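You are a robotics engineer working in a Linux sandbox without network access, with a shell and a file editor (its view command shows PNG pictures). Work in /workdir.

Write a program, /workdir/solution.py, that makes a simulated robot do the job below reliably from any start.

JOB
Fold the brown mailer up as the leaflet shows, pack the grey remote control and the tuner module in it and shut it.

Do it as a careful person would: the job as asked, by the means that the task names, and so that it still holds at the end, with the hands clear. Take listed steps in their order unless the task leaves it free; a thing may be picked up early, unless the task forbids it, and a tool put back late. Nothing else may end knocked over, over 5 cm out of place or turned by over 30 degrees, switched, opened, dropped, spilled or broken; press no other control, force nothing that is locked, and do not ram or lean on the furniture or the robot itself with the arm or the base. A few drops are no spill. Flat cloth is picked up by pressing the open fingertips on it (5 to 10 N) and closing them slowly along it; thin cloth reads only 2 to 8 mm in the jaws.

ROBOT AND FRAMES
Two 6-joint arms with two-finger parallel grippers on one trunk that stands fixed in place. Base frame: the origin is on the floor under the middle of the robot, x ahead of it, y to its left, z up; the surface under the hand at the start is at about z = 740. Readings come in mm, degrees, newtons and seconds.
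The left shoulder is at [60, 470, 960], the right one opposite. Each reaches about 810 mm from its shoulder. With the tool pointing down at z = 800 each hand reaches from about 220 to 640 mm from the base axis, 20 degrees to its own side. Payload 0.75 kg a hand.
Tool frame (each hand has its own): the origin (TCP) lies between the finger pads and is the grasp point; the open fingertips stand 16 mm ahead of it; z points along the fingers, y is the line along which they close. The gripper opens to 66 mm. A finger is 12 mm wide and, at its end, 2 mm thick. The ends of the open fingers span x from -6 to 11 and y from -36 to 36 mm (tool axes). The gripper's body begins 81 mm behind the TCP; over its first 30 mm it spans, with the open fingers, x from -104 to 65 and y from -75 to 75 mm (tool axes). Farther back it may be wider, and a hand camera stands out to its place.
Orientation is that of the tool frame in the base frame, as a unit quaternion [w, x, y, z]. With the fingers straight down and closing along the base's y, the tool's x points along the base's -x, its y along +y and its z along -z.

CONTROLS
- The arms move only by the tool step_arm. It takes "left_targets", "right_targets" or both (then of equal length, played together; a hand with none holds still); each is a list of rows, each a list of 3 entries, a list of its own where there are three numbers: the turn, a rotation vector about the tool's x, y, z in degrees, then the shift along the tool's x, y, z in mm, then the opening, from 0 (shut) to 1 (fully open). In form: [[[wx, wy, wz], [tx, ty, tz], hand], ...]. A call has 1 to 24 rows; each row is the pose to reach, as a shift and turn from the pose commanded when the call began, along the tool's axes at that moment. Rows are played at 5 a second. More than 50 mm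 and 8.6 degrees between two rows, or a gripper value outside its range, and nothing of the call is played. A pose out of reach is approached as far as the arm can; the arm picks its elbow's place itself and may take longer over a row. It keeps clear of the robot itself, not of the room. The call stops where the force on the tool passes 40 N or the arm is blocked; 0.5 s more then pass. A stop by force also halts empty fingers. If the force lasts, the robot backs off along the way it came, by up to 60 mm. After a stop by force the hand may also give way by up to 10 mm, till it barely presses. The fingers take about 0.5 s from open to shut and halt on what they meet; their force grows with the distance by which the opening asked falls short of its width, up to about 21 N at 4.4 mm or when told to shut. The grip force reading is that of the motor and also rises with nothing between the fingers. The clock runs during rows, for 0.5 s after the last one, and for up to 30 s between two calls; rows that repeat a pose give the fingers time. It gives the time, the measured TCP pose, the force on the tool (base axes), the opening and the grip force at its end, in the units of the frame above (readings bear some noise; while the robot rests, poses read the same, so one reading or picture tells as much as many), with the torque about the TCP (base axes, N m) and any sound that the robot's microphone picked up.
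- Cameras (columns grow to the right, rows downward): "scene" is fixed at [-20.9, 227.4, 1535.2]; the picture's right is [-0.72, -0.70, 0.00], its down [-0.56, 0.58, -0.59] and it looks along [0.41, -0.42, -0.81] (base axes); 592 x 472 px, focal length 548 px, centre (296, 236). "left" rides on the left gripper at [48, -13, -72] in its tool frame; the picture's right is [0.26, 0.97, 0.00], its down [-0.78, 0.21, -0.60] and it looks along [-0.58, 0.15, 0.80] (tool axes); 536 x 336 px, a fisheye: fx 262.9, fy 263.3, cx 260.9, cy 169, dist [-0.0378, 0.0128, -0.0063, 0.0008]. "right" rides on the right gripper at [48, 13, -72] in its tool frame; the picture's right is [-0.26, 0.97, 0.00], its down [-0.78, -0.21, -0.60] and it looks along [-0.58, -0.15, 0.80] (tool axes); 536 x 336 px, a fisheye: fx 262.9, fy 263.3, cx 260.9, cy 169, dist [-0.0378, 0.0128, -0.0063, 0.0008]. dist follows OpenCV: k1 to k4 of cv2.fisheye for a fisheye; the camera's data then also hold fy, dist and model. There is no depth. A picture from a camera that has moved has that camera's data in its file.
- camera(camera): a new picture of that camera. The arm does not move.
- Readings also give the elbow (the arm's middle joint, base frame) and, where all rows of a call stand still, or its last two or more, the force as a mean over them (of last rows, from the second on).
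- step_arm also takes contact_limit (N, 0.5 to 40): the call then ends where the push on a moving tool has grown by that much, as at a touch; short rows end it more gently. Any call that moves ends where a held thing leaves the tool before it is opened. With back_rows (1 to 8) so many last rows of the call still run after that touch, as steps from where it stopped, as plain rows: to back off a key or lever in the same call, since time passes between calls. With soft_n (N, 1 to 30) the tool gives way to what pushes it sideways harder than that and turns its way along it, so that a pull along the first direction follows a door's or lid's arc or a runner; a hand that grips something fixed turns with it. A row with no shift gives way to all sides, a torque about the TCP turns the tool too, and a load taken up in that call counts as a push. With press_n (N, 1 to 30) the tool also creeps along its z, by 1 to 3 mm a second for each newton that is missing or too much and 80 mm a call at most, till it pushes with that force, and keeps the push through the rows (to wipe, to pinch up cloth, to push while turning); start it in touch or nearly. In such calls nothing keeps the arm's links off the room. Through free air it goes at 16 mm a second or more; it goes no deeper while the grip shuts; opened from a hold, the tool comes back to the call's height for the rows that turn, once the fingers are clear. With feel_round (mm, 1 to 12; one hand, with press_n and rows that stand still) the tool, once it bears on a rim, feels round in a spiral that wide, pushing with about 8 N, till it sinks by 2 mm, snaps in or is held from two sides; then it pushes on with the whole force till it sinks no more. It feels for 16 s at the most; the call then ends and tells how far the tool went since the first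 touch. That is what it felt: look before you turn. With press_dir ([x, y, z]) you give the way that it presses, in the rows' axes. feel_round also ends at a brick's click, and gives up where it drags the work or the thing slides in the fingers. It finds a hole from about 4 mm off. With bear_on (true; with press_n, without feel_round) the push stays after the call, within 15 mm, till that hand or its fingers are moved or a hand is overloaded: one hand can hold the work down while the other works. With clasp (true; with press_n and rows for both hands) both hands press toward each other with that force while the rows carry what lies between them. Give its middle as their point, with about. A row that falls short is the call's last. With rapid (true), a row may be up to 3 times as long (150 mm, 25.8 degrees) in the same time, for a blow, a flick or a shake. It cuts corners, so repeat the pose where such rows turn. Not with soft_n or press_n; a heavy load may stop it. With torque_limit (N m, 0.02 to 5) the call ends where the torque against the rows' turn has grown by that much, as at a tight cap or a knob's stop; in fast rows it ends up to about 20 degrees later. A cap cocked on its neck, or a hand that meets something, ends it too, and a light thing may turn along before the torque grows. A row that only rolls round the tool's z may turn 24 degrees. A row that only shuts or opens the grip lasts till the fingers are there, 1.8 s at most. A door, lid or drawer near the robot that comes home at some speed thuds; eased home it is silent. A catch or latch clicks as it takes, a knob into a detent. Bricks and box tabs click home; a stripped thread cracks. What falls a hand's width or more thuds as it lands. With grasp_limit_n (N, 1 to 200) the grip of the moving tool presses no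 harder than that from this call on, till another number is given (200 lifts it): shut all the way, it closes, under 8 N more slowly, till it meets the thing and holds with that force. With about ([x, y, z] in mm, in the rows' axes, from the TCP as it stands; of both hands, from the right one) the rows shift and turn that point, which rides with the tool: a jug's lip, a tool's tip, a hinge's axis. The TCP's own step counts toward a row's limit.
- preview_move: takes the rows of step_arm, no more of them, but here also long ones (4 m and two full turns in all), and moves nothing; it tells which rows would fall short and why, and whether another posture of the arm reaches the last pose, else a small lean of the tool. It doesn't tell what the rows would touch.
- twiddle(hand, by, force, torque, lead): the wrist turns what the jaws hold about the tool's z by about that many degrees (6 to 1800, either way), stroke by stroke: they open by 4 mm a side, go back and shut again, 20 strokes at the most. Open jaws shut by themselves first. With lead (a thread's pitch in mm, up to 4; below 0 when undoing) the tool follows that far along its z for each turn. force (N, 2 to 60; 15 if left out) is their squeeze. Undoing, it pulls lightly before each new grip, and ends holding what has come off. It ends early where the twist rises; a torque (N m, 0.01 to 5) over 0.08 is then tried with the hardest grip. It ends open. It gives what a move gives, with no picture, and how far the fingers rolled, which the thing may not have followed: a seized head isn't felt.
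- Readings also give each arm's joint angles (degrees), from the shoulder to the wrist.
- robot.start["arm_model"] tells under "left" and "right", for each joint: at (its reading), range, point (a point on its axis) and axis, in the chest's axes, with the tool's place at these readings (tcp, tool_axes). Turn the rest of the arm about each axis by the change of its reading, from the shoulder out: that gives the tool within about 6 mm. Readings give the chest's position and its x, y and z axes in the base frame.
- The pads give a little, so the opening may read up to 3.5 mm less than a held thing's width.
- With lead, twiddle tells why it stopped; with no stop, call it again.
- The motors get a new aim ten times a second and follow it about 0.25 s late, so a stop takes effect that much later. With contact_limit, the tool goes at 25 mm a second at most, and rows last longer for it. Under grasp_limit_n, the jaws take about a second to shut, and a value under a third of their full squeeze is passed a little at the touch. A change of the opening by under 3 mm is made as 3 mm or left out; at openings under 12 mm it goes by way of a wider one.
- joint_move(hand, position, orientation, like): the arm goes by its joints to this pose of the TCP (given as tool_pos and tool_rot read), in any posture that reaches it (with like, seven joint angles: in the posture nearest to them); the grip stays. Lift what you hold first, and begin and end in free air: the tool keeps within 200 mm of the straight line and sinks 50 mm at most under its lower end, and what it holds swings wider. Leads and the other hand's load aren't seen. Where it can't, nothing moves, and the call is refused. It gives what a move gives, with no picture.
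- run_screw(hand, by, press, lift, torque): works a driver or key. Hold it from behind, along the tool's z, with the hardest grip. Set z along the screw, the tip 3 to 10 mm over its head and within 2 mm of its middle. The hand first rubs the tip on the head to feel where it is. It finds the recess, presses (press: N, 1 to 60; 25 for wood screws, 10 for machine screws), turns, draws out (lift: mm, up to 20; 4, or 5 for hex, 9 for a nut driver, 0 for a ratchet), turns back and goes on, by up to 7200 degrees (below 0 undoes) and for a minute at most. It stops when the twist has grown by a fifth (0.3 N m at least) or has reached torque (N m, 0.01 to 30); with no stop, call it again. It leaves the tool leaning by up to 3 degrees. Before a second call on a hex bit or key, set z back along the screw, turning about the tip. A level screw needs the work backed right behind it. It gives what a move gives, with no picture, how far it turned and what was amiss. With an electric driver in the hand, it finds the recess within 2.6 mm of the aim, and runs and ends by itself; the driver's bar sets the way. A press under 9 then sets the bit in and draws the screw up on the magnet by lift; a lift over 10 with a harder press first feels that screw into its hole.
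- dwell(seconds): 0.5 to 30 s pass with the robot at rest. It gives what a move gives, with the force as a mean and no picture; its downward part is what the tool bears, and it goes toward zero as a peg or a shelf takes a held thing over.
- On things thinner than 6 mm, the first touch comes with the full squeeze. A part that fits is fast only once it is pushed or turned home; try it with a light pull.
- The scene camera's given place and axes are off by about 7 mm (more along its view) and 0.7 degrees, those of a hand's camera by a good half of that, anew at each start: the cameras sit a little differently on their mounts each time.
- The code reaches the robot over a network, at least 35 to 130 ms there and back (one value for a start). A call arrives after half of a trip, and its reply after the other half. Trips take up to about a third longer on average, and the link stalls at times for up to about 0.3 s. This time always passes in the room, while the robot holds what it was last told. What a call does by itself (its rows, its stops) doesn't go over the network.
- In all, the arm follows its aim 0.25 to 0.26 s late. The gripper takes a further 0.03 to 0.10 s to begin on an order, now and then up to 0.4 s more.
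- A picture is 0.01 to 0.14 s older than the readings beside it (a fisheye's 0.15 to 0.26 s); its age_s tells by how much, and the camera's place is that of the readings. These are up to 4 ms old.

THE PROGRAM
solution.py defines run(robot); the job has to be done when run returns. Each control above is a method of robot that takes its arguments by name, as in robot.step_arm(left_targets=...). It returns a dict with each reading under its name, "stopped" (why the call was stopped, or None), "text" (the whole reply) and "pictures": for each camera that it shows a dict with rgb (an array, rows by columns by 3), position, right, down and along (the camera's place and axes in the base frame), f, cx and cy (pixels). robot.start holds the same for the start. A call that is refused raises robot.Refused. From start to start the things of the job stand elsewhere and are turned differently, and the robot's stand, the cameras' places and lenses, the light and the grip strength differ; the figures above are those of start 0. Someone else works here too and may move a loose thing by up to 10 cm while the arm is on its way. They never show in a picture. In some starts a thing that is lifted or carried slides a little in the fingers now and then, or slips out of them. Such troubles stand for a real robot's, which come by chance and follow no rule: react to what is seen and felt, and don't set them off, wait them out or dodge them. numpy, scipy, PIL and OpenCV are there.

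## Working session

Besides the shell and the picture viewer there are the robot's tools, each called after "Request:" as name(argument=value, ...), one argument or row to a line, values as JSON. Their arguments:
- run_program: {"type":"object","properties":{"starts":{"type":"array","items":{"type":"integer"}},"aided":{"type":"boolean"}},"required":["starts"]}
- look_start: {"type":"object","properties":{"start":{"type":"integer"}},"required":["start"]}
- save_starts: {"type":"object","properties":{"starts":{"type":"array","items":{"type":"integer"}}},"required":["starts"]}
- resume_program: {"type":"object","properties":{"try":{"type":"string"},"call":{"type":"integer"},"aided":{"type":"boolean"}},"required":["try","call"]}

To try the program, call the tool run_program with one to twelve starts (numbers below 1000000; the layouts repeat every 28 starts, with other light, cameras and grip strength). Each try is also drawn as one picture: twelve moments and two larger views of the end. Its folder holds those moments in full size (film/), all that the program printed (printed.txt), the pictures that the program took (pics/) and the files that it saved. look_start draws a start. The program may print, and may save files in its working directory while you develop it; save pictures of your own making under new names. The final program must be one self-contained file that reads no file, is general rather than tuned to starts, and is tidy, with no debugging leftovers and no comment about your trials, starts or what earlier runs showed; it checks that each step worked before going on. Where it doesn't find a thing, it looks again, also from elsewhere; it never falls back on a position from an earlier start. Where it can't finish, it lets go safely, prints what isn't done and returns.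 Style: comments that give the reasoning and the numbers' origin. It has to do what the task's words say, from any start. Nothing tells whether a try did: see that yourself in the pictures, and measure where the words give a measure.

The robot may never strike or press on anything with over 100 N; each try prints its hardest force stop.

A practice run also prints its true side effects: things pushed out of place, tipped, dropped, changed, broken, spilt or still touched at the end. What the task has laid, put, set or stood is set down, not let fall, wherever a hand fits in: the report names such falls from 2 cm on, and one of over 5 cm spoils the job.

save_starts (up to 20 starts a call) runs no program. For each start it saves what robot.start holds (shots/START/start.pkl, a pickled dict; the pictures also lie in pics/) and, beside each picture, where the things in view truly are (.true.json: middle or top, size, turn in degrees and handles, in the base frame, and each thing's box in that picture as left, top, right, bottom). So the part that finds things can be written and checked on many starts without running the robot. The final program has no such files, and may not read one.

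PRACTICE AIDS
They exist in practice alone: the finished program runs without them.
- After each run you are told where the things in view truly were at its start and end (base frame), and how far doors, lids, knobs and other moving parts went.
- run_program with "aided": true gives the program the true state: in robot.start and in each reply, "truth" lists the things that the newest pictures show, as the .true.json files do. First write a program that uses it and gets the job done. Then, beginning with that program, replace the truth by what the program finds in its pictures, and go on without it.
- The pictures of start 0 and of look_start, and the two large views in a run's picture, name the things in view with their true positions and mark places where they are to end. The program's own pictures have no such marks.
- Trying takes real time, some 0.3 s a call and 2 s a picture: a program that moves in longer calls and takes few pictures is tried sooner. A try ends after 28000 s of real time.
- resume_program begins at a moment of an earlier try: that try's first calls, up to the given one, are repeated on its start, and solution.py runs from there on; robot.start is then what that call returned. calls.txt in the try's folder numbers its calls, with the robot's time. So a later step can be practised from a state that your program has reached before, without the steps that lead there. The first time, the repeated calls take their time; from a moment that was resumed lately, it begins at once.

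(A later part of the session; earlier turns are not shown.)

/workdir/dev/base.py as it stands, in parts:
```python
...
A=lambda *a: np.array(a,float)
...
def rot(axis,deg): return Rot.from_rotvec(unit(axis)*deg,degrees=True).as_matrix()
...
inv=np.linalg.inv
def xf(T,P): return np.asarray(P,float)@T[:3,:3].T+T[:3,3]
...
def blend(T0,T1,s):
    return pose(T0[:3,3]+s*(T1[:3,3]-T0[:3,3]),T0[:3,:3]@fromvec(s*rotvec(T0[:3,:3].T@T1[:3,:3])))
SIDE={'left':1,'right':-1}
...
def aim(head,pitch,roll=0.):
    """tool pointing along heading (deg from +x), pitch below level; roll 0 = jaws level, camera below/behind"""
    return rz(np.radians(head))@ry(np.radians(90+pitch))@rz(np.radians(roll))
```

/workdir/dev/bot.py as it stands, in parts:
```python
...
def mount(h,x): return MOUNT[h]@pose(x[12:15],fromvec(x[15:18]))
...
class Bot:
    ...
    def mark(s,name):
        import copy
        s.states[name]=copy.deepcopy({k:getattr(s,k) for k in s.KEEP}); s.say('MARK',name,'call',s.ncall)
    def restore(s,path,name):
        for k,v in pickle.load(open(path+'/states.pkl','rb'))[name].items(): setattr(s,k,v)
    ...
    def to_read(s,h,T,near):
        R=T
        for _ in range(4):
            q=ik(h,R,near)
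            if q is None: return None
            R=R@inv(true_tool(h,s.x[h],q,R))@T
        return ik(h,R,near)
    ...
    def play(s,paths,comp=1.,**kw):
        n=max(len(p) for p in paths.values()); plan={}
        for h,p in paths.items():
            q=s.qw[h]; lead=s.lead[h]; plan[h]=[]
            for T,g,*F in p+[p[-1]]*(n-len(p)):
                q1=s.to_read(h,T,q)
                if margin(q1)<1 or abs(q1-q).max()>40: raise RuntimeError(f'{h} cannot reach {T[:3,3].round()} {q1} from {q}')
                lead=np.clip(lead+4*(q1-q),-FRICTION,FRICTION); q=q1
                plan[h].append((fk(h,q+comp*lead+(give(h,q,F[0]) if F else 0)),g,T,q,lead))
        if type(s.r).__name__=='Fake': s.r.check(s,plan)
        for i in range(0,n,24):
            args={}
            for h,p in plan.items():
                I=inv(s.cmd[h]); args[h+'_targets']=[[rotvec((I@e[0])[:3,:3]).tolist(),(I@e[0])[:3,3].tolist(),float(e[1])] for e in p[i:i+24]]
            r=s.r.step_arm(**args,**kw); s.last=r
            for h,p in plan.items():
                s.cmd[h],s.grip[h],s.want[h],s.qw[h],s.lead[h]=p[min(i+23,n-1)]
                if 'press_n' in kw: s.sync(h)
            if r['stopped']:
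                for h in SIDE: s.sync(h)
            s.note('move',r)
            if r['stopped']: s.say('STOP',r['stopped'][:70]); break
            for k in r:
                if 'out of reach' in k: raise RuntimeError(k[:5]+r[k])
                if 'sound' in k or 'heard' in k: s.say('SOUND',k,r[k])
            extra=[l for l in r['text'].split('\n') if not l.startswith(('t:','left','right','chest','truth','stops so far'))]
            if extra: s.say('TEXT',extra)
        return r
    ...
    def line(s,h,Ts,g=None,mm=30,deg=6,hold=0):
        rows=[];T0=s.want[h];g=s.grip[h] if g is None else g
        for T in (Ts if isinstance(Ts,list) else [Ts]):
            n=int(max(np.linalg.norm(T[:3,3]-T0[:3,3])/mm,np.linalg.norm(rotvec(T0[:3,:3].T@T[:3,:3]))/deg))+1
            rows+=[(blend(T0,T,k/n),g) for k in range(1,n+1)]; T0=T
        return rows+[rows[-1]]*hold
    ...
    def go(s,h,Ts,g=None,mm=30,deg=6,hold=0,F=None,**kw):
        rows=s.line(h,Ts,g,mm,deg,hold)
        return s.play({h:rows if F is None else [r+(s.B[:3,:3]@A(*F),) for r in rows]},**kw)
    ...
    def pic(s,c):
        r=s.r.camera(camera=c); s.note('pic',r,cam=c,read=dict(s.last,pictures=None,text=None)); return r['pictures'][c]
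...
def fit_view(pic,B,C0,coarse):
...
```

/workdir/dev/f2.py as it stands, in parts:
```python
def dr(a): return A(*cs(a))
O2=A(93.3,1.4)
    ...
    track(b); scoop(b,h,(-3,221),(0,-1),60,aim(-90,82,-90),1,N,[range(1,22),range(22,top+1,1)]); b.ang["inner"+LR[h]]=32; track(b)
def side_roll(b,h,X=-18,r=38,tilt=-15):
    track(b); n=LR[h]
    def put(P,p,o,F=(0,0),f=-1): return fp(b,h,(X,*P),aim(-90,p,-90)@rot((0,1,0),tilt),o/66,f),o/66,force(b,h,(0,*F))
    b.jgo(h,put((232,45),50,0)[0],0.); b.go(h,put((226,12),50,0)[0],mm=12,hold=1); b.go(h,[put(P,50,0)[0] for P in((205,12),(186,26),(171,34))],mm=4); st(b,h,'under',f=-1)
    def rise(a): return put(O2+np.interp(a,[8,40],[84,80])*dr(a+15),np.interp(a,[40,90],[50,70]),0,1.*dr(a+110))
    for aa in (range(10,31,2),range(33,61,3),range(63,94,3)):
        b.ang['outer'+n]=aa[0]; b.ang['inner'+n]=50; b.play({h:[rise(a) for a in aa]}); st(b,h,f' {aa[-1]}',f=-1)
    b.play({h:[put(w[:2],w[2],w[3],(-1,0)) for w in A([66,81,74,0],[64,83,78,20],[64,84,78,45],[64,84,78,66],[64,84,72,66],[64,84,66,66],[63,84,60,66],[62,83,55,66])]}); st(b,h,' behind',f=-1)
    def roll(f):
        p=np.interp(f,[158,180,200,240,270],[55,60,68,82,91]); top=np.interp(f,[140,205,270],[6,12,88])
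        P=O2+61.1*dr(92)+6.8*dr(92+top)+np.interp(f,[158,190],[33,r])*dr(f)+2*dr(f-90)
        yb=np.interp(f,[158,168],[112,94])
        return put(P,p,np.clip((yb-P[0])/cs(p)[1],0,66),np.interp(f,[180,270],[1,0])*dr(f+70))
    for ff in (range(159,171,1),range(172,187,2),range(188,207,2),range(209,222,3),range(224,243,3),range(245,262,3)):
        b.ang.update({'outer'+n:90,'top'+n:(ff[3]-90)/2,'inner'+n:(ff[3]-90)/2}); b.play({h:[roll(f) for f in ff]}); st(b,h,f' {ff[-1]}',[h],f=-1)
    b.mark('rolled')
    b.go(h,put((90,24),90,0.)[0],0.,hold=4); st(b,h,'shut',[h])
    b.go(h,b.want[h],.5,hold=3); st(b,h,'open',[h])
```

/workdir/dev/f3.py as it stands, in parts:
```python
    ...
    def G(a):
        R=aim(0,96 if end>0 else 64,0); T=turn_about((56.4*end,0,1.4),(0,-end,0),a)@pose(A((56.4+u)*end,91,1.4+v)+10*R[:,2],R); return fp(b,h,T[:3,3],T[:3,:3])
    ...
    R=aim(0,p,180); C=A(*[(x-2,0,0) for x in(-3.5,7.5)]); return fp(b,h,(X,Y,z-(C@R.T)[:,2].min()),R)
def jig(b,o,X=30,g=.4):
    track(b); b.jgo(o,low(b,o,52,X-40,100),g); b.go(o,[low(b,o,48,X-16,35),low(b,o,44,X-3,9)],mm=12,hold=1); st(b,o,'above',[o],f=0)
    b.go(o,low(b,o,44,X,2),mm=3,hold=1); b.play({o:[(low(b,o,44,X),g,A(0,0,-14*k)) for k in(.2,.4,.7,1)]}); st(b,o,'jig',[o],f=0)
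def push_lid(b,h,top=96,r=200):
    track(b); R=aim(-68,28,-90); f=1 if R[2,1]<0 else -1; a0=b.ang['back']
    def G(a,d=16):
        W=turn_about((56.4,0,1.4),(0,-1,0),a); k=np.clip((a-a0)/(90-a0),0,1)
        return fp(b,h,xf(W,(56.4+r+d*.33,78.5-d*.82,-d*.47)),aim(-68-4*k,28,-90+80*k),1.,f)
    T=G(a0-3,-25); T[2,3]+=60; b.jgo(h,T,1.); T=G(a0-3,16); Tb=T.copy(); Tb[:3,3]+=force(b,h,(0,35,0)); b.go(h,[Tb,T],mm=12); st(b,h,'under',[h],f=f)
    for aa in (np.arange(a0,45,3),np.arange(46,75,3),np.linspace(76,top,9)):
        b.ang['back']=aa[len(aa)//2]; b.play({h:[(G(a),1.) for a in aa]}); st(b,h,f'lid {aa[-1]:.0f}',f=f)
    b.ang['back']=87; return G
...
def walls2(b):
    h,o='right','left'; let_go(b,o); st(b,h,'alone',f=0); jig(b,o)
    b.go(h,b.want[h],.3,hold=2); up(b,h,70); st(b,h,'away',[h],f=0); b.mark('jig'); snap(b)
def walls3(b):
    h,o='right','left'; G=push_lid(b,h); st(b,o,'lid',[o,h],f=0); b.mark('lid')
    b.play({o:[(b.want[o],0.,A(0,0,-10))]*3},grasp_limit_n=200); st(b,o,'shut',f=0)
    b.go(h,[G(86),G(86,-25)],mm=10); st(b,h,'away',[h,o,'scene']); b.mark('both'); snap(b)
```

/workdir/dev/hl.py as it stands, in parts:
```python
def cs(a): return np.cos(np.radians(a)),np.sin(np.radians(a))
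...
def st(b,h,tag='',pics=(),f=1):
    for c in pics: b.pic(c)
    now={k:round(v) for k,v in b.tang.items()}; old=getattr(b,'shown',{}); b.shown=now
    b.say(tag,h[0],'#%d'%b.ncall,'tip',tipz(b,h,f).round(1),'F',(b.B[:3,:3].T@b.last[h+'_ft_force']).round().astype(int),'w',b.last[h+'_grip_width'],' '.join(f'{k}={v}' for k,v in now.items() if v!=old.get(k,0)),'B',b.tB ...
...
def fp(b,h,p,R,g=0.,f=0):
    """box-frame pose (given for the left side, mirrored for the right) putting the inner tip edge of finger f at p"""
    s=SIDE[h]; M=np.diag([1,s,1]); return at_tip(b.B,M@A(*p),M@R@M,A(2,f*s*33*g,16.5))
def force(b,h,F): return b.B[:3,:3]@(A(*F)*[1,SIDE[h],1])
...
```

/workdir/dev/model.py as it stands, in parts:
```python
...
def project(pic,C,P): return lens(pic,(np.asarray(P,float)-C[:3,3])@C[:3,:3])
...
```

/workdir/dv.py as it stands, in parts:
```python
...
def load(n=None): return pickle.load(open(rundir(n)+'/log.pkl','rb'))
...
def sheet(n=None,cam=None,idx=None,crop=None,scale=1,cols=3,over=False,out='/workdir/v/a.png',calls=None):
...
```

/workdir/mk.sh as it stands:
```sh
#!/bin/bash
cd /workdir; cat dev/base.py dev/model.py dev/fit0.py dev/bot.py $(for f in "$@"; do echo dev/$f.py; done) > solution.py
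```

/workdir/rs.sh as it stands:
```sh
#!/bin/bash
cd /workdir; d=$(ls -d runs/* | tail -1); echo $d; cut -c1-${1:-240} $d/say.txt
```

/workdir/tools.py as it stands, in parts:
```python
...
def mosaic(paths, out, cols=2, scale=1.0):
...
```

```bash
cd /workdir; python3 - <<'E'
s=open('dev/bot.py').read()
s=s.replace("""        n=max(len(p) for p in paths.values()); plan={}
""","""        if len(paths)==1:
            (h,p),=paths.items(); out=[]; T0,q0=s.want[h],s.qw[h]
            for row in p:
                q1=s.to_read(h,row[0],q0); m=1 if q1 is None else int(abs(q1-q0).max()/14)+1
                out+=[(blend(T0,row[0],k/m),)+tuple(row[1:]) for k in range(1,m+1)]; T0,q0=row[0],q1 if q1 is not None else q0
            paths={h:out}
        n=max(len(p) for p in paths.values()); plan={}
""")
open('dev/bot.py','w').write(s)
s=open('dev/f2.py').read()
s=s.replace("X=-18,r=38,tilt=-15","X=-22,r=38,tilt=-12")
open('dev/f2.py','w').write(s)
E
./mk.sh hl f1 f2 f3 m; python3 dry.py 10 45 jig 2>&1 | tail -22
```

```text
174 ['push_lid:497', 'walls3:512'] 10  margin 6
176 ['push_lid:499', 'walls3:512'] 11  margin 8
181 ['walls3:513', 'main:517'] 3 lroot/front:2@0 lbody/front:0@0 lbody/fearL:1@0 
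189 ['side_roll:453', 'main:517'] 11 rroot/innerR:1@0 
190 ['side_roll:453', 'main:517'] 10 rroot/innerR:-1@8 margin 11
191 ['side_roll:453', 'main:517'] 11 rroot/innerR:-1@10 margin 11
192 ['side_roll:454', 'main:517'] 11 rroot/innerR:-1@0 margin 9
193 ['side_roll:461', 'main:517'] 12  margin 9
195 ['side_roll:461', 'main:517'] 8  margin 9
197 ['side_roll:461', 'main:517'] 10  margin 12
201 ['side_roll:461', 'main:517'] 7 rbody/tuck:3@6 
203 ['side_roll:461', 'main:517'] 6 rroot/outerR:5@5 rroot/topR:5@5 rbody/tuck:3@5 
205 ['side_roll:463', 'main:517'] 5 rroot/front:4@0 rroot/outerR:-0@0 rroot/topR:-0@0 rroot/innerR:-1@0 rbody/lid:4@0 rbody/tuck:3@0 
207 ['side_roll:464', 'main:517'] 4 rroot/front:4@0 rbody/lid:4@0 rbody/tuck:3@0 
dry ok 22 calls
```

Request:
resume_program(
  try="045_start10",
  call=173,
  aided=true,
)

```text
start 10: the program ran to its end; ended at 398 s after 36 calls; force stops 0; side effects: mailer right inner is still touched; mailer front is still touched; mailer left front ear is still touched; picture: runs/046_start10/film.png
truly, at the start (base frame, mm): brown mailer middle [372.0, -4.0, 741.0], turned -90.0 degrees; grey remote control middle [371.0, -353.0, 749.0], turned 87.0 degrees; brown mailer inside top [376.0, -3.0, 743.0], turned -90.0 degrees; tuner module middle [395.0, 300.0, 748.0], turned 51.0 degrees; brown mailer right front ear middle [287.0, -119.0, 741.0], turned to -0.0 degrees (shut 90.0, open 0.0); brown mailer right outer wall middle [372.0, -128.0, 741.0], turned to -0.0 degrees (shut 90.0, open 0.0); brown mailer right wall top middle [373.0, -161.0, 741.0], turned to 0.0 degrees (shut 90.0, open 0.0); brown mailer right inner wall middle [373.0, -195.0, 741.0], turned to 0.0 degrees (shut 90.0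, open 0.0); brown mailer left front ear middle [285.0, 111.0, 741.0], turned to -0.0 degrees (shut 90.0, open 0.0); brown mailer front wall middle [285.0, -4.0, 741.0], turned to 0.0 degrees (shut 90.0, open 0.0); brown mailer left outer wall middle [371.0, 120.0, 741.0], turned to -0.0 degrees (shut 90.0, open 0.0); brown mailer right back ear middle [458.0, -118.0, 741.0], turned to 0.0 degrees (shut 90.0, open 0.0); brown mailer left wall top middle [370.0, 154.0, 741.0], turned to 0.0 degrees (shut 90.0, open 0.0); brown mailer left inner wall middle [370.0, 188.0, 741.0], turned to 0.0 degrees (shut 90.0, open 0.0); brown mailer back wall middle [459.0, -3.0, 741.0], turned to -0.0 degrees (shut 90.0, open 0.0); brown mailer left back ear middle [456.0, 112.0, 741.0], turned to 0.0 degrees (shut 90.0, open 0.0)
truly, at the end (base frame, mm): brown mailer middle [381.0, -9.0, 742.0], turned -90.0 degrees; grey remote control middle [371.0, -353.0, 749.0], turned 87.0 degrees; brown mailer inside top [385.0, -9.0, 743.0], turned -90.0 degrees; tuner module middle [395.0, 300.0, 748.0], turned 51.0 degrees; brown mailer right front ear middle [350.0, -99.0, 770.0], turned to 89.5 degrees (shut 90.0, open 0.0); brown mailer right inner wall middle [381.0, -87.0, 781.0], turned to 127.1 degrees (shut 90.0, open 0.0); brown mailer right outer wall middle [381.0, -102.0, 772.0], turned to 89.8 degrees (shut 90.0, open 0.0); brown mailer right wall top middle [381.0, -100.0, 806.0], turned to 31.0 degrees (shut 90.0, open 0.0); brown mailer left outer wall middle [381.0, 115.0, 742.0], turned to 0.9 degrees (shut 90.0, open 0.0); brown mailer left front ear middle [350.0, 80.0, 770.0], turned to 92.8 degrees (shut 90.0, open 0.0); brown mailer left back ear middle [459.0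, 83.0, 773.0], turned to 86.3 degrees (shut 90.0, open 0.0); brown mailer left wall top middle [381.0, 149.0, 742.0], turned to 0.1 degrees (shut 90.0, open 0.0); brown mailer front wall middle [325.0, -9.0, 772.0], turned to 91.1 degrees (shut 90.0, open 0.0); brown mailer left inner wall middle [381.0, 181.0, 753.0], turned to 18.9 degrees (shut 90.0, open 0.0); brown mailer back wall middle [467.0, -9.0, 749.0], turned to 14.6 degrees (shut 90.0, open 0.0); brown mailer right back ear middle [459.0, -99.0, 773.0], turned to 89.3 degrees (shut 90.0, open 0.0)
truly, parts that move: brown mailer right front ear turns from 90 (shut) to 0 (open) degrees: -0 at the start, -0 to 98.8 on the way, 89.5 at the end; brown mailer right outer wall turns from 90 (shut) to 0 (open) degrees: -0 at the start, -0 to 90.7 on the way, 89.8 at the end; brown mailer right wall top turns from 90 (shut) to 0 (open) degrees: 0 at the start, 0 to 38.4 on the way, 31 at the end; brown mailer right inner wall turns from 90 (shut) to 0 (open) degrees: 0 at the start, 0 to 134 on the way, 127.1 at the end; brown mailer left front ear turns from 90 (shut) to 0 (open) degrees: -0 at the start, -0 to 93.1 on the way, 92.8 at the end; brown mailer front wall turns from 90 (shut) to 0 (open) degrees: 0 at the start, 0 to 91.2 on the way, 91.1 at the end; brown mailer left outer wall turns from 90 (shut) to 0 (open) degrees: -0 at the start, -0 to 3.3 on the way, 0.9 at the end; brown mailer right back ear turns from 90 (shut) to 0 (open) degrees: 0 at the start, 0 to 90.5 on the way, 89.3 at the end
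```

```bash
cd /workdir; ./rs.sh 130
```

```text
runs/046_start10
under r #176 tip [256.1  62.5  18. ] F [-9 -6  4] w 66.1 fearL=82 outerL=2 innerL=19 fearR=84 innerR=21 front=90 back=12 bearL=86 
lid 42 r #177 tip [215.4  66.7 120.2] F [11  5 -5] w 66.1 back=32 lid=7 tuck=0 B [375. -14.] -4
lid 73 r #178 tip [124.7  63.8 189.8] F [ 8  5 -2] w 66.1 front=91 back=14 lid=-1 B [375. -14.] -4
lid 96 r #179 tip [ 44.7  65.5 204.2] F [ 6  5 -3] w 66.1  B [375. -14.] -4
lid l #181 tip [27.6 95.6  6.2] F [ 1 -1 23] w 26.0  B [375. -14.] -4
MARK lid call 181
shut l #182 tip [27.9 95.9  6.8] F [ 1  2 18] w 0.0 fearL=86 outerL=3 B [374. -15.] -5
away r #186 tip [ 60.5  98.6 192. ] F [ 6  6 -2] w 66.1  B [374. -15.] -5
MARK both call 186
under r #189 tip [-22.1 170.8  34. ] F [-1 -4 -4] w 0.0 fearL=88 outerL=2 outerR=8 topR=11 innerR=48 B [375. -14.] -4
 30 r #190 tip [-21.  150.6  58.3] F [ 0 -3 -5] w 0.0 fearR=86 outerR=35 topR=6 innerR=33 B [376. -13.] -3
 60 r #191 tip [-23.7 112.9  78.8] F [-4 -6  3] w 0.0 fearR=88 outerR=70 topR=4 innerR=28 B [376. -13.] -3
 93 r #192 tip [-15.8  72.2  77.4] F [ -1 -10   5] w 0.0 fearL=93 outerL=1 fearR=99 outerR=91 topR=22 innerR=45 bearR=90 B [381.  
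 behind r #193 tip [-23.4  57.3  86.1] F [0 1 3] w 66.1 fearR=89 outerR=88 topR=19 innerR=49 bearR=88 B [381.  -8.] 0
 170 r #195 tip [-23.1  54.6  76.6] F [-3 -7  4] w 45.1 fearR=90 outerR=90 topR=24 innerR=56 bearR=90 B [381.  -8.] 0
 186 r #197 tip [-22.6  51.1  67.6] F [-3 -6  4] w 47.9 topR=28 innerR=68 B [381.  -8.] 0
 206 r #199 tip [-22.1  52.5  54.4] F [-3 -5  4] w 42.3 innerR=90 B [381.  -8.] 0
 221 r #201 tip [-22.4  57.   44.8] F [-3 -6  3] w 37.0 fearR=89 outerR=86 topR=27 innerR=106 bearR=87 B [381.  -8.] 0
 242 r #203 tip [-22.3  63.6  34.1] F [-5 -6  3] w 27.4 fearR=90 outerR=89 topR=23 innerR=126 bearR=88 B [381.  -8.] 0
 260 r #205 tip [-22.3  69.9  31.1] F [-3 -6  6] w 19.6 outerR=90 topR=27 innerR=134 bearR=90 B [381.  -8.] 0
MARK rolled call 205
shut r #207 tip [-21.9  91.2  30.1] F [-1 -3  8] w 15.1 outerR=91 topR=38 innerR=130 B [381.  -8.] 0
open r #209 tip [-21.8 101.5  27.7] F [-1  0  4] w 33.0 outerR=90 topR=31 innerR=127 back=15 bearR=89 B [381.  -9.] 0
```

```bash
cd /workdir; cat dv.py | head -60; ls runs/046_start10/pics | head -40
```

```text
import glob,sys,os,json
exec(open('/workdir/dev/base.py').read()); exec(open('/workdir/dev/model.py').read())
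from tools import mosaic
def rundir(n=None):
    ds=sorted(glob.glob('/workdir/runs/*')); return ds[-1] if n is None else [d for d in ds if os.path.basename(d).startswith('%03d_'%n)][0]
def load(n=None): return pickle.load(open(rundir(n)+'/log.pkl','rb'))
exec(open('/workdir/dev/fit0.py').read())
exec(open('/workdir/dev/bot.py').read())
def sheet(n=None,cam=None,idx=None,crop=None,scale=1,cols=3,over=False,out='/workdir/v/a.png',calls=None):
    ims=[]
    P=[e for e in load(n) if e['kind']=='pic' and (cam is None or e['cam'] in cam) and (calls is None or e['ncall'] in calls)]
    for e in (P if idx is None else [P[i] for i in idx]):
        h=e['cam']; pic=e['r']['pictures'][h]; im=np.clip(pic['rgb'][...,::-1].astype(float)**.8*3.2,0,255).astype(np.uint8)
        if h=='scene' and crop is None: im=im[68:404,28:564]
        if over and h!='scene': im=overlay(pic,e['tool'][h]@mount(h,e['x'][h]),e['B'],e['tang'],im=im.copy())
        if crop: im=im[crop[1]:crop[3],crop[0]:crop[2]]
        im=cv2.resize(im,None,fx=scale,fy=scale,interpolation=cv2.INTER_CUBIC if scale>1 else cv2.INTER_AREA); cv2.putText(im,f"{e['ncall']}{h[0]}",(3,14),0,.5,(0,255,255),1); ims.append(im)
    mosaic(ims,out,cols,1)
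exec(open('/workdir/clear.py').read())
211_right.json
211_right.png
214_right.json
214_right.png
219_left.json
219_left.png
220_right.json
220_right.png
223_right.json
223_right.png
224_left.json
224_left.png
225_scene.json
225_scene.png
235_right.json
235_right.png
237_right.json
237_right.png
239_right.json
239_right.png
241_right.json
241_right.png
243_right.json
243_right.png
245_right.json
245_right.png
247_right.json
247_right.png
249_right.json
249_right.png
```

```bash
cd /workdir; python3 -c "
from dv import *
sheet(calls=[180,185,202,206,208,210],cols=3,scale=.8)
for e in load()[-8:]:
    r=e['r']
    if e['kind']=='move': print(e['ncall'],r['right_grip_width'],r['right_grasp_force'],e['grip'])
"
```

```text
202 27.4 0.7 {'left': 0.0, 'right': np.float64(0.430219284275344)}
204 19.6 4.6 {'left': 0.0, 'right': np.float64(0.27379566302680786)}
206 15.1 15.2 {'left': 0.0, 'right': 0.0}
208 33.0 0.6 {'left': 0.0, 'right': 0.5}
```

View /workdir/v/a.png

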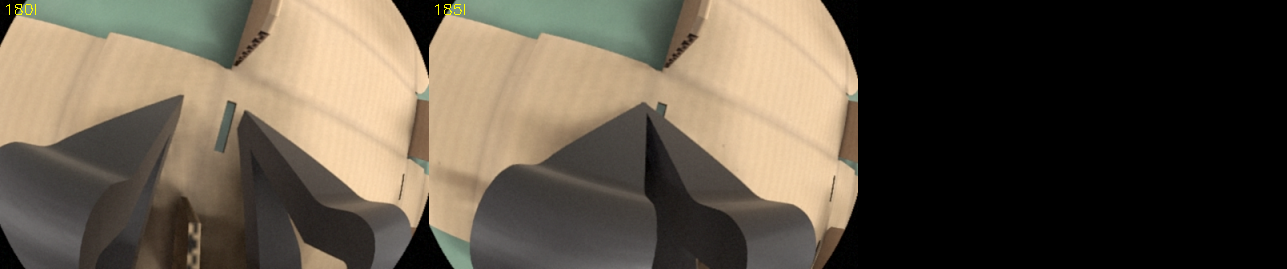

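```bash
cd /workdir; python3 -c "
from dv import *
sheet(cam=['right'],idx=[-4,-3,-2,-1],cols=2,scale=1.1)
"
```

```text
(no output)
```

View /workdir/v/a.png

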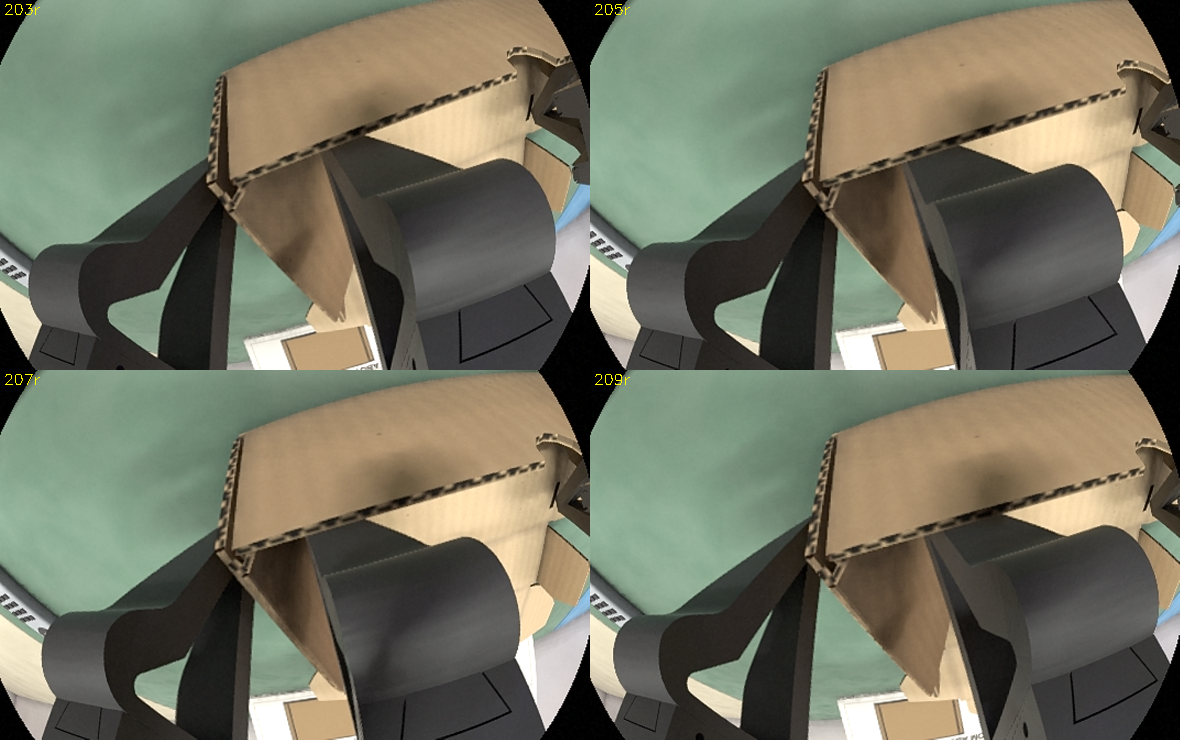

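```bash
cd /workdir; python3 - <<'E'
s=open('dev/f3.py').read()
s=s.replace("def jig(b,o,X=30","def jig(b,o,X=26")
s=s.replace("b.play({h:[(G(a),1.) for a in aa]})","b.play({h:[(G(a,np.interp(a,[a0,a0+20],[16,32])),1.) for a in aa]})").replace("[G(86),G(86,-25)]","[G(86,32),G(86,-25)]")
open('dev/f3.py','w').write(s)
E
cat > dev/m.py <<'E'
def main(b):
    b.restore('/workdir/runs/045_start10','front'); b.ang.update(b.tang)
    walls2(b); walls3(b); side_roll(b,'right')
E
./mk.sh hl f1 f2 f3 m; python3 dry.py 10 45 front 2>&1 | grep -e l/r -e ok -e Err -e push_lid
```

```text
174 ['push_lid:497', 'walls3:512'] 10  margin 7
176 ['push_lid:499', 'walls3:512'] 12 rroot/tuck:4@0 margin 9
dry ok 31 calls
```

Request:
resume_program(
  try="045_start10",
  call=161,
  aided=true,
)

```text
start 10: the program ran to its end; ended at 398 s after 48 calls; force stops 0; side effects: mailer left front ear is still touched; mailer left back ear is still touched; mailer right inner is still touched; picture: runs/047_start10/film.png
truly, at the start (base frame, mm): brown mailer middle [372.0, -4.0, 741.0], turned -90.0 degrees; grey remote control middle [371.0, -353.0, 749.0], turned 87.0 degrees; brown mailer inside top [376.0, -3.0, 743.0], turned -90.0 degrees; tuner module middle [395.0, 300.0, 748.0], turned 51.0 degrees; brown mailer right front ear middle [287.0, -119.0, 741.0], turned to -0.0 degrees (shut 90.0, open 0.0); brown mailer right outer wall middle [372.0, -128.0, 741.0], turned to -0.0 degrees (shut 90.0, open 0.0); brown mailer right wall top middle [373.0, -161.0, 741.0], turned to 0.0 degrees (shut 90.0, open 0.0); brown mailer right inner wall middle [373.0, -195.0, 741.0], turned to 0.0 degrees (shut 90.0, open 0.0); brown mailer left front ear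 middle [285.0, 111.0, 741.0], turned to -0.0 degrees (shut 90.0, open 0.0); brown mailer front wall middle [285.0, -4.0, 741.0], turned to 0.0 degrees (shut 90.0, open 0.0); brown mailer left outer wall middle [371.0, 120.0, 741.0], turned to -0.0 degrees (shut 90.0, open 0.0); brown mailer right back ear middle [458.0, -118.0, 741.0], turned to 0.0 degrees (shut 90.0, open 0.0); brown mailer left wall top middle [370.0, 154.0, 741.0], turned to 0.0 degrees (shut 90.0, open 0.0); brown mailer left inner wall middle [370.0, 188.0, 741.0], turned to 0.0 degrees (shut 90.0, open 0.0); brown mailer back wall middle [459.0, -3.0, 741.0], turned to -0.0 degrees (shut 90.0, open 0.0); brown mailer left back ear middle [456.0, 112.0, 741.0], turned to 0.0 degrees (shut 90.0, open 0.0)
truly, at the end (base frame, mm): brown mailer middle [382.0, -12.0, 742.0], turned -92.0 degrees; grey remote control middle [371.0, -353.0, 749.0], turned 87.0 degrees; brown mailer inside top [386.0, -12.0, 743.0], turned -92.0 degrees; tuner module middle [395.0, 300.0, 748.0], turned 51.0 degrees; brown mailer right front ear middle [346.0, -101.0, 772.0], turned to 89.5 degrees (shut 90.0, open 0.0); brown mailer right inner wall middle [379.0, -91.0, 780.0], turned to 119.6 degrees (shut 90.0, open 0.0); brown mailer right outer wall middle [379.0, -105.0, 772.0], turned to 89.4 degrees (shut 90.0, open 0.0); brown mailer left back ear middle [419.0, 76.0, 773.0], turned to 91.5 degrees (shut 90.0, open 0.0); brown mailer right wall top middle [379.0, -103.0, 805.0], turned to 40.7 degrees (shut 90.0, open 0.0); brown mailer left outer wall middle [386.0, 112.0, 742.0], turned to 0.9 degrees (shut 90.0, open 0.0); brown mailer left front ear middle [352.0, 80.0, 772.0], turned to 89.4 degrees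 (shut 90.0, open 0.0); brown mailer right back ear middle [413.0, -103.0, 773.0], turned to 89.4 degrees (shut 90.0, open 0.0); brown mailer left wall top middle [387.0, 146.0, 743.0], turned to 0.1 degrees (shut 90.0, open 0.0); brown mailer front wall middle [324.0, -10.0, 772.0], turned to 87.1 degrees (shut 90.0, open 0.0); brown mailer left inner wall middle [388.0, 178.0, 753.0], turned to 18.9 degrees (shut 90.0, open 0.0); brown mailer back wall middle [441.0, -14.0, 772.0], turned to 84.2 degrees (shut 90.0, open 0.0)
truly, parts that move: brown mailer right front ear turns from 90 (shut) to 0 (open) degrees: -0 at the start, -0 to 92.2 on the way, 89.5 at the end; brown mailer right outer wall turns from 90 (shut) to 0 (open) degrees: -0 at the start, -0 to 90.5 on the way, 89.4 at the end; brown mailer right wall top turns from 90 (shut) to 0 (open) degrees: 0 at the start, 0 to 51.3 on the way, 40.7 at the end; brown mailer right inner wall turns from 90 (shut) to 0 (open) degrees: 0 at the start, 0 to 129.2 on the way, 119.6 at the end; brown mailer left front ear turns from 90 (shut) to 0 (open) degrees: -0 at the start, -0 to 89.6 on the way, 89.4 at the end; brown mailer front wall turns from 90 (shut) to 0 (open) degrees: 0 at the start, 0 to 90.1 on the way, 87.1 at the end; brown mailer left outer wall turns from 90 (shut) to 0 (open) degrees: -0 at the start, -0 to 2.4 on the way, 0.9 at the end; brown mailer right back ear turns from 90 (shut) to 0 (open) degrees: 0 at the start, 0 to 91.1 on the way, 89.4 at the end
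```

```bash
cd /workdir; ./rs.sh 150
```

```text
runs/047_start10
alone r #163 tip [-55.9  42.6  34.9] F [4 6 0] w 2.2 fearL=85 innerL=19 fearR=85 innerR=21 front=86 back=12 bearL=86 bearR=87 B [377. -11.] -2
above l #167 tip [23.6 90.  13.9] F [-3  4  5] w 26.0 fearL=77 outerL=1 front=87 B [376. -13.] -4
jig l #170 tip [23.1 90.6  6.9] F [ 0  3 25] w 26.0 fearL=74 outerL=2 front=89 B [377. -15.] -4
away r #173 tip [-63.7  37.3 101.9] F [ 0  1 -4] w 20.2 fearR=84 front=88 B [377. -15.] -4
MARK jig call 173
under r #176 tip [255.8  62.3  19.1] F [-10  -5   4] w 66.1 tuck=-1 B [377. -15.] -4
lid 42 r #177 tip [223.7  53.6 116.4] F [11  5 -5] w 66.1 fearL=76 outerL=1 back=32 lid=7 tuck=0 B [380. -14.] -3
lid 73 r #178 tip [138.7  55.8 190.1] F [ 9  5 -4] w 66.1 outerL=2 back=62 lid=10 tuck=1 B [380. -14.] -3
lid 96 r #179 tip [ 56.4  55.1 209.3] F [ 7  5 -2] w 66.1 back=86 lid=9 B [379. -15.] -3
lid l #181 tip [18.9 94.5  6.8] F [ 0  2 24] w 25.8  B [379. -15.] -3
MARK lid call 181
shut l #182 tip [19.1 93.8  7.6] F [-2  1 20] w 2.2 fearL=89 back=87 bearL=91 B [382. -13.] -1
away r #186 tip [ 60.4  98.6 191.5] F [ 5  5 -3] w 66.1 lid=1 B [381. -13.] -2
MARK both call 186
under r #189 tip [-22.  170.8  34. ] F [-1 -3 -5] w 0.0 fearL=90 outerR=8 topR=12 innerR=49 front=87 back=85 bearL=92 B [383. -12.] -1
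 30 r #190 tip [-21.1 150.6  58.1] F [ 1 -3 -1] w 0.0 outerR=35 topR=7 innerR=33 B [383. -12.] -1
 60 r #191 tip [-23.4 112.6  79.7] F [-4 -6  1] w 0.0 fearR=87 outerR=71 topR=4 innerR=28 back=84 bearL=91 B [383. -12.] -1
 93 r #192 tip [-20.8  68.7  77.8] F [-5 -9  4] w 0.0 fearR=91 outerR=90 topR=30 innerR=46 bearL=92 bearR=91 B [383. -11.] -1
 behind r #193 tip [-24.5  56.8  85.6] F [0 1 3] w 66.1 outerL=1 fearR=88 outerR=81 topR=28 innerR=52 bearR=88 B [382. -12.] -2
 170 r #195 tip [-24.   54.   76.8] F [-5 -7  4] w 45.1 fearR=90 outerR=90 innerR=53 bearR=90 B [382. -12.] -2
 186 r #197 tip [-23.1  51.   66.6] F [-4 -5  4] w 48.2 topR=33 innerR=63 B [382. -12.] -2
 206 r #199 tip [-23.1  53.1  53.9] F [-4 -4  4] w 42.6 topR=34 innerR=83 B [382. -12.] -2
 221 r #201 tip [-22.5  57.   45.2] F [-4 -5  4] w 37.0 topR=33 innerR=98 B [382. -12.] -2
 242 r #203 tip [-21.4  64.9  33.4] F [-3 -6  3] w 28.3 fearR=89 outerR=88 topR=32 innerR=118 bearR=89 B [382. -12.] -2
 260 r #205 tip [-21.7  73.1  28.7] F [-3 -7  6] w 18.8 fearL=89 fearR=90 outerR=90 topR=34 innerR=129 bearR=90 B [382. -12.] -2
MARK rolled call 205
shut r #207 tip [-21.5  93.6  26.4] F [-3 -4  4] w 10.9 topR=51 innerR=124 B [382. -12.] -2
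open r #209 tip [-21.8 104.8  25.6] F [-2 -1  3] w 33.6 outerR=89 topR=41 innerR=120 bearR=89 B [382. -12.] -2
```

```bash
cd /workdir; cat > dev/m.py <<'E'
def main(b):
    b.restore('/workdir/runs/047_start10','rolled'); b.ang.update(b.tang); h='right'
    def put(P,p,o,F=(0,0),f=-1): return fp(b,h,(-22,*P),aim(-90,p,-90)@rot((0,1,0),-12),o/66,f),o/66,force(b,h,(0,*F))
    b.go(h,put((90,30),90,0.)[0],0.,hold=2); st(b,h,'shut')
    for z in (27,24,21,18,15):
        b.play({h:[put((90,z),90,0.,(0,-6))]*2}); st(b,h,f'z {z} {b.last[h+"_grasp_force"]}')
    b.pic(h)
    b.go(h,b.want[h],.9,hold=3); st(b,h,'open',[h]); b.mark('clicked')
E
./mk.sh hl f1 f2 f3 m; python3 dry.py 10 47 rolled 2>&1 | grep -e l/r -e ok -e Err -e push_lid
```

```text
dry ok 7 calls
```

Request:
resume_program(
  try="047_start10",
  call=205,
  aided=true,
)

```text
start 10: the program ran to its end; ended at 403 s after 9 calls; force stops 0; side effects: mailer left back ear is still touched; mailer right inner is still touched; mailer left front ear is still touched; picture: runs/048_start10/film.png
truly, at the start (base frame, mm): brown mailer middle [372.0, -4.0, 741.0], turned -90.0 degrees; grey remote control middle [371.0, -353.0, 749.0], turned 87.0 degrees; brown mailer inside top [376.0, -3.0, 743.0], turned -90.0 degrees; tuner module middle [395.0, 300.0, 748.0], turned 51.0 degrees; brown mailer right front ear middle [287.0, -119.0, 741.0], turned to -0.0 degrees (shut 90.0, open 0.0); brown mailer right outer wall middle [372.0, -128.0, 741.0], turned to -0.0 degrees (shut 90.0, open 0.0); brown mailer right wall top middle [373.0, -161.0, 741.0], turned to 0.0 degrees (shut 90.0, open 0.0); brown mailer right inner wall middle [373.0, -195.0, 741.0], turned to 0.0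 degrees (shut 90.0, open 0.0); brown mailer left front ear middle [285.0, 111.0, 741.0], turned to -0.0 degrees (shut 90.0, open 0.0); brown mailer front wall middle [285.0, -4.0, 741.0], turned to 0.0 degrees (shut 90.0, open 0.0); brown mailer left outer wall middle [371.0, 120.0, 741.0], turned to -0.0 degrees (shut 90.0, open 0.0); brown mailer right back ear middle [458.0, -118.0, 741.0], turned to 0.0 degrees (shut 90.0, open 0.0); brown mailer left wall top middle [370.0, 154.0, 741.0], turned to 0.0 degrees (shut 90.0, open 0.0); brown mailer left inner wall middle [370.0, 188.0, 741.0], turned to 0.0 degrees (shut 90.0, open 0.0); brown mailer back wall middle [459.0, -3.0, 741.0], turned to -0.0 degrees (shut 90.0, open 0.0); brown mailer left back ear middle [456.0, 112.0, 741.0], turned to 0.0 degrees (shut 90.0, open 0.0)
truly, at the end (base frame, mm): brown mailer middle [381.0, -12.0, 742.0], turned -92.0 degrees; grey remote control middle [371.0, -353.0, 749.0], turned 87.0 degrees; brown mailer inside top [385.0, -12.0, 743.0], turned -92.0 degrees; tuner module middle [395.0, 300.0, 748.0], turned 51.0 degrees; brown mailer right front ear middle [345.0, -101.0, 772.0], turned to 89.3 degrees (shut 90.0, open 0.0); brown mailer right outer wall middle [378.0, -106.0, 772.0], turned to 88.4 degrees (shut 90.0, open 0.0); brown mailer left back ear middle [419.0, 76.0, 773.0], turned to 91.3 degrees (shut 90.0, open 0.0); brown mailer right inner wall middle [378.0, -89.0, 780.0], turned to 108.0 degrees (shut 90.0, open 0.0); brown mailer left outer wall middle [386.0, 112.0, 742.0], turned to 0.9 degrees (shut 90.0, open 0.0); brown mailer right wall top middle [378.0, -104.0, 805.0], turned to 47.2 degrees (shut 90.0, open 0.0); brown mailer left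 front ear middle [351.0, 79.0, 772.0], turned to 89.4 degrees (shut 90.0, open 0.0); brown mailer right back ear middle [412.0, -103.0, 773.0], turned to 89.2 degrees (shut 90.0, open 0.0); brown mailer left wall top middle [387.0, 146.0, 742.0], turned to 0.1 degrees (shut 90.0, open 0.0); brown mailer front wall middle [323.0, -10.0, 772.0], turned to 87.1 degrees (shut 90.0, open 0.0); brown mailer left inner wall middle [388.0, 177.0, 753.0], turned to 18.9 degrees (shut 90.0, open 0.0); brown mailer back wall middle [441.0, -14.0, 772.0], turned to 84.2 degrees (shut 90.0, open 0.0)
truly, parts that move: brown mailer right front ear turns from 90 (shut) to 0 (open) degrees: -0 at the start, -0 to 91.1 on the way, 89.3 at the end; brown mailer right outer wall turns from 90 (shut) to 0 (open) degrees: -0 at the start, -0 to 90.5 on the way, 88.4 at the end; brown mailer right wall top turns from 90 (shut) to 0 (open) degrees: 0 at the start, 0 to 60.7 on the way, 47.2 at the end; brown mailer right inner wall turns from 90 (shut) to 0 (open) degrees: 0 at the start, 0 to 129.2 on the way, 108 at the end; brown mailer left front ear turns from 90 (shut) to 0 (open) degrees: -0 at the start, -0 to 89.6 on the way, 89.4 at the end; brown mailer front wall turns from 90 (shut) to 0 (open) degrees: 0 at the start, 0 to 90.1 on the way, 87.1 at the end; brown mailer left outer wall turns from 90 (shut) to 0 (open) degrees: -0 at the start, -0 to 2.4 on the way, 0.9 at the end; brown mailer right back ear turns from 90 (shut) to 0 (open) degrees: 0 at the start, 0 to 91.1 on the way, 89.2 at the end
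```

```bash
cd /workdir; ./rs.sh 150
```

```text
runs/048_start10
shut r #206 tip [-23.2  93.5  30.3] F [-1  0 -2] w 11.2 fearL=90 outerL=1 innerL=19 fearR=90 outerR=90 topR=48 innerR=126 front=87 back=84 lid=1 bearL
z 27 19.1 r #207 tip [-23.   93.8  27. ] F [ 0  0 15] w 8.4 fearL=89 topR=56 innerR=122 bearL=91 B [381. -12.] -2
z 24 19.3 r #208 tip [-22.7  93.6  26.7] F [-3 -5 15] w 8.1 topR=60 innerR=120 B [381. -12.] -2
z 21 19.1 r #209 tip [-22.7  93.8  26.6] F [-3 -7 21] w 8.4 innerR=119 B [381. -12.] -2
z 18 19.6 r #210 tip [-22.   94.2  23.6] F [-3 -6 21] w 8.4  B [381. -12.] -2
z 15 19.1 r #211 tip [-21.8  94.   21. ] F [-2 -4 23] w 8.4 topR=61 B [381. -12.] -2
open r #214 tip [-24.4 120.3  11.1] F [-1 -1  0] w 59.4 fearR=89 outerR=88 topR=47 innerR=108 B [381. -12.] -2
MARK clicked call 214
```

```bash
cd /workdir; python3 -c "
from dv import *
L=[e for e in load(8) if e['kind']=='pic' and e['cam']!='scene']
ims=[]
for e in L:
    h=e['cam']; pic=e['r']['pictures'][h]; B=e['B']
    C0=e['tool'][h]@mount(h,e['x'][h]); C,n,m,info=fit_view(pic,B,C0,True)
    if n<60: continue
    c=xf(inv(B),C[:3,3]); s=SIDE[h]
    if np.linalg.norm(c-A(0,86*s,0))>260: continue
    X,Y=np.meshgrid(np.arange(-60,60,.25),np.arange(70,105,.25)); P=xf(B,np.stack([X,Y*s,0*X+2.8],-1)); uv=project(pic,C,P).astype(np.float32)
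    im=cv2.remap(pic['rgb'][...,::-1].copy(),uv[...,0],uv[...,1],cv2.INTER_CUBIC)
    for y in (80,85,90,95): cv2.line(im,(0,(y-70)*4),(25,(y-70)*4),(0,0,255)); cv2.line(im,(225,(y-70)*4),(255,(y-70)*4),(0,0,255))
    for x in (-40,-20,20,40): cv2.line(im,((x+60)*4,0),((x+60)*4,20),(0,0,255))
    cv2.putText(im,str(c.round()),(3,134),0,.4,(255,0,0)); ims.append(im)
mosaic(ims[:8],'v/a.png',2,1)
"
```

```text
(no output)
```

View /workdir/v/a.png

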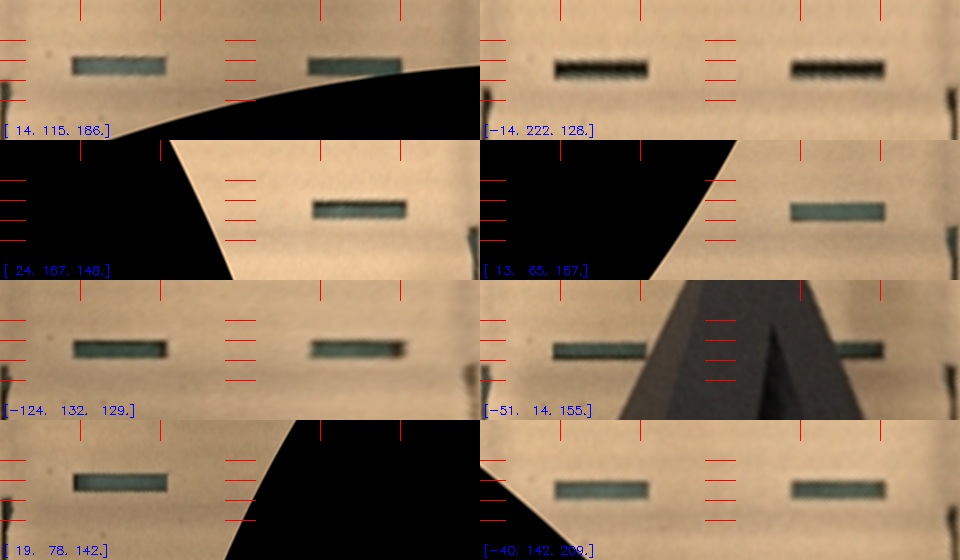

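```bash
cd /workdir; python3 - <<'E'
s=open('dev/f2.py').read()
a=s.index("    def rise(a)")
s=s[:a]+'''    def rise(a): return put(O2+np.interp(a,[8,40,88],[84,80,75])*dr(a+15),np.interp(a,[40,88],[50,76]),0,1.*dr(a+110))
    for aa in (range(10,31,2),range(33,61,3),range(63,91,3)):
        b.ang['outer'+n]=aa[0]; b.ang['inner'+n]=50; b.play({h:[rise(a) for a in aa]}); st(b,h,f' {aa[-1]}',f=-1)
    def roll(t,i,r,p,yb,F=4):
        f=91+t+i; P=O2+61.1*dr(91)+6.8*dr(91+t)+r*dr(f)+1.4*dr(f-90)
        return put(P,p,np.clip((yb-P[0])/cs(p)[1],0,66),F*dr(f+80))
    b.play({h:[roll(28,46,14,p,y,1) for p,y in((80,80),(82,92),(82,104),(82,108))]}); st(b,h,' open',f=-1)
    for tt in (range(32,61,3),range(63,85,3),range(87,112,3)):
        b.ang.update({'outer'+n:90,'top'+n:tt[3],'inner'+n:46}); b.play({h:[roll(t,46,14,82,np.interp(t,[75,95],[108,96])) for t in tt]}); st(b,h,f' t{tt[-1]}',[h],f=-1)
    b.mark('topped')
    for kk in (np.linspace(.05,.35,7),np.linspace(.4,.7,7),np.linspace(.75,1,6)):
        b.play({h:[roll(108-18*k,46+44*k,14+24*k,82+8*k,95,3) for k in kk]}); st(b,h,f' k{kk[-1]}',[h],f=-1)
    b.mark('rolled')
    b.go(h,put((90,24),90,0.)[0],0.,hold=4); st(b,h,'shut',[h])
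    b.go(h,b.want[h],.9,hold=3); st(b,h,'open',[h]); b.mark('clicked')
'''
open('dev/f2.py','w').write(s)
E
cat > dev/m.py <<'E'
def main(b):
    b.restore('/workdir/runs/047_start10','both'); b.ang.update(b.tang)
    side_roll(b,'right')
E
./mk.sh hl f1 f2 f3 m; python3 dry.py 10 47 both 2>&1 | grep -e l/r -e ok -e Err -e push_lid
```

```text
dry ok 15 calls
```

Request:
resume_program(
  try="047_start10",
  call=186,
  aided=true,
)

```text
start 10: the program ran to its end; ended at 396 s after 23 calls; force stops 0; side effects: mailer left front ear is still touched; mailer left back ear is still touched; mailer right inner is still touched; picture: runs/049_start10/film.png
truly, at the start (base frame, mm): brown mailer middle [372.0, -4.0, 741.0], turned -90.0 degrees; grey remote control middle [371.0, -353.0, 749.0], turned 87.0 degrees; brown mailer inside top [376.0, -3.0, 743.0], turned -90.0 degrees; tuner module middle [395.0, 300.0, 748.0], turned 51.0 degrees; brown mailer right front ear middle [287.0, -119.0, 741.0], turned to -0.0 degrees (shut 90.0, open 0.0); brown mailer right outer wall middle [372.0, -128.0, 741.0], turned to -0.0 degrees (shut 90.0, open 0.0); brown mailer right wall top middle [373.0, -161.0, 741.0], turned to 0.0 degrees (shut 90.0, open 0.0); brown mailer right inner wall middle [373.0, -195.0, 741.0], turned to 0.0 degrees (shut 90.0, open 0.0); brown mailer left front ear middle [285.0, 111.0, 741.0], turned to -0.0 degrees (shut 90.0, open 0.0); brown mailer front wall middle [285.0, -4.0, 741.0], turned to 0.0 degrees (shut 90.0, open 0.0); brown mailer left outer wall middle [371.0, 120.0, 741.0], turned to -0.0 degrees (shut 90.0, open 0.0); brown mailer right back ear middle [458.0, -118.0, 741.0], turned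 to 0.0 degrees (shut 90.0, open 0.0); brown mailer left wall top middle [370.0, 154.0, 741.0], turned to 0.0 degrees (shut 90.0, open 0.0); brown mailer left inner wall middle [370.0, 188.0, 741.0], turned to 0.0 degrees (shut 90.0, open 0.0); brown mailer back wall middle [459.0, -3.0, 741.0], turned to -0.0 degrees (shut 90.0, open 0.0); brown mailer left back ear middle [456.0, 112.0, 741.0], turned to 0.0 degrees (shut 90.0, open 0.0)
truly, at the end (base frame, mm): brown mailer middle [383.0, -11.0, 742.0], turned -92.0 degrees; grey remote control middle [371.0, -353.0, 749.0], turned 87.0 degrees; brown mailer inside top [387.0, -11.0, 743.0], turned -92.0 degrees; tuner module middle [395.0, 300.0, 748.0], turned 51.0 degrees; brown mailer right front ear middle [347.0, -100.0, 772.0], turned to 89.2 degrees (shut 90.0, open 0.0); brown mailer right outer wall middle [380.0, -106.0, 772.0], turned to 87.2 degrees (shut 90.0, open 0.0); brown mailer left back ear middle [420.0, 77.0, 773.0], turned to 91.4 degrees (shut 90.0, open 0.0); brown mailer right inner wall middle [380.0, -85.0, 782.0], turned to 95.1 degrees (shut 90.0, open 0.0); brown mailer right wall top middle [380.0, -104.0, 805.0], turned to 52.7 degrees (shut 90.0, open 0.0); brown mailer left outer wall middle [387.0, 113.0, 742.0], turned to 0.8 degrees (shut 90.0, open 0.0); brown mailer left front ear middle [353.0, 80.0, 772.0], turned to 89.4 degrees (shut 90.0, open 0.0); brown mailer left wall top middle [388.0, 147.0, 742.0], turned to 0.1 degrees (shut 90.0, open 0.0); brown mailer front wall middle [325.0, -9.0, 772.0], turned to 87.1 degrees (shut 90.0, open 0.0); brown mailer left inner wall middle [389.0, 178.0, 753.0], turned to 18.9 degrees (shut 90.0, open 0.0); brown mailer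 back wall middle [442.0, -13.0, 772.0], turned to 84.1 degrees (shut 90.0, open 0.0); brown mailer left lid wing middle [453.0, 91.0, 858.0], turned to 0.0 degrees (shut 90.0, open 0.0)
truly, parts that move: brown mailer right front ear turns from 90 (shut) to 0 (open) degrees: -0 at the start, -0 to 104.4 on the way, 89.2 at the end; brown mailer right outer wall turns from 90 (shut) to 0 (open) degrees: -0 at the start, -0 to 90.9 on the way, 87.2 at the end; brown mailer right wall top turns from 90 (shut) to 0 (open) degrees: 0 at the start, 0 to 66.9 on the way, 52.7 at the end; brown mailer right inner wall turns from 90 (shut) to 0 (open) degrees: 0 at the start, 0 to 113.2 on the way, 95.1 at the end; brown mailer left front ear turns from 90 (shut) to 0 (open) degrees: -0 at the start, -0 to 90.5 on the way, 89.4 at the end; brown mailer front wall turns from 90 (shut) to 0 (open) degrees: 0 at the start, 0 to 90.1 on the way, 87.1 at the end; brown mailer left outer wall turns from 90 (shut) to 0 (open) degrees: -0 at the start, -0 to 2.4 on the way, 0.8 at the end; brown mailer right back ear turns from 90 (shut) to 0 (open) degrees: 0 at the start, 0 to 96.1 on the way, 89 at the end
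```

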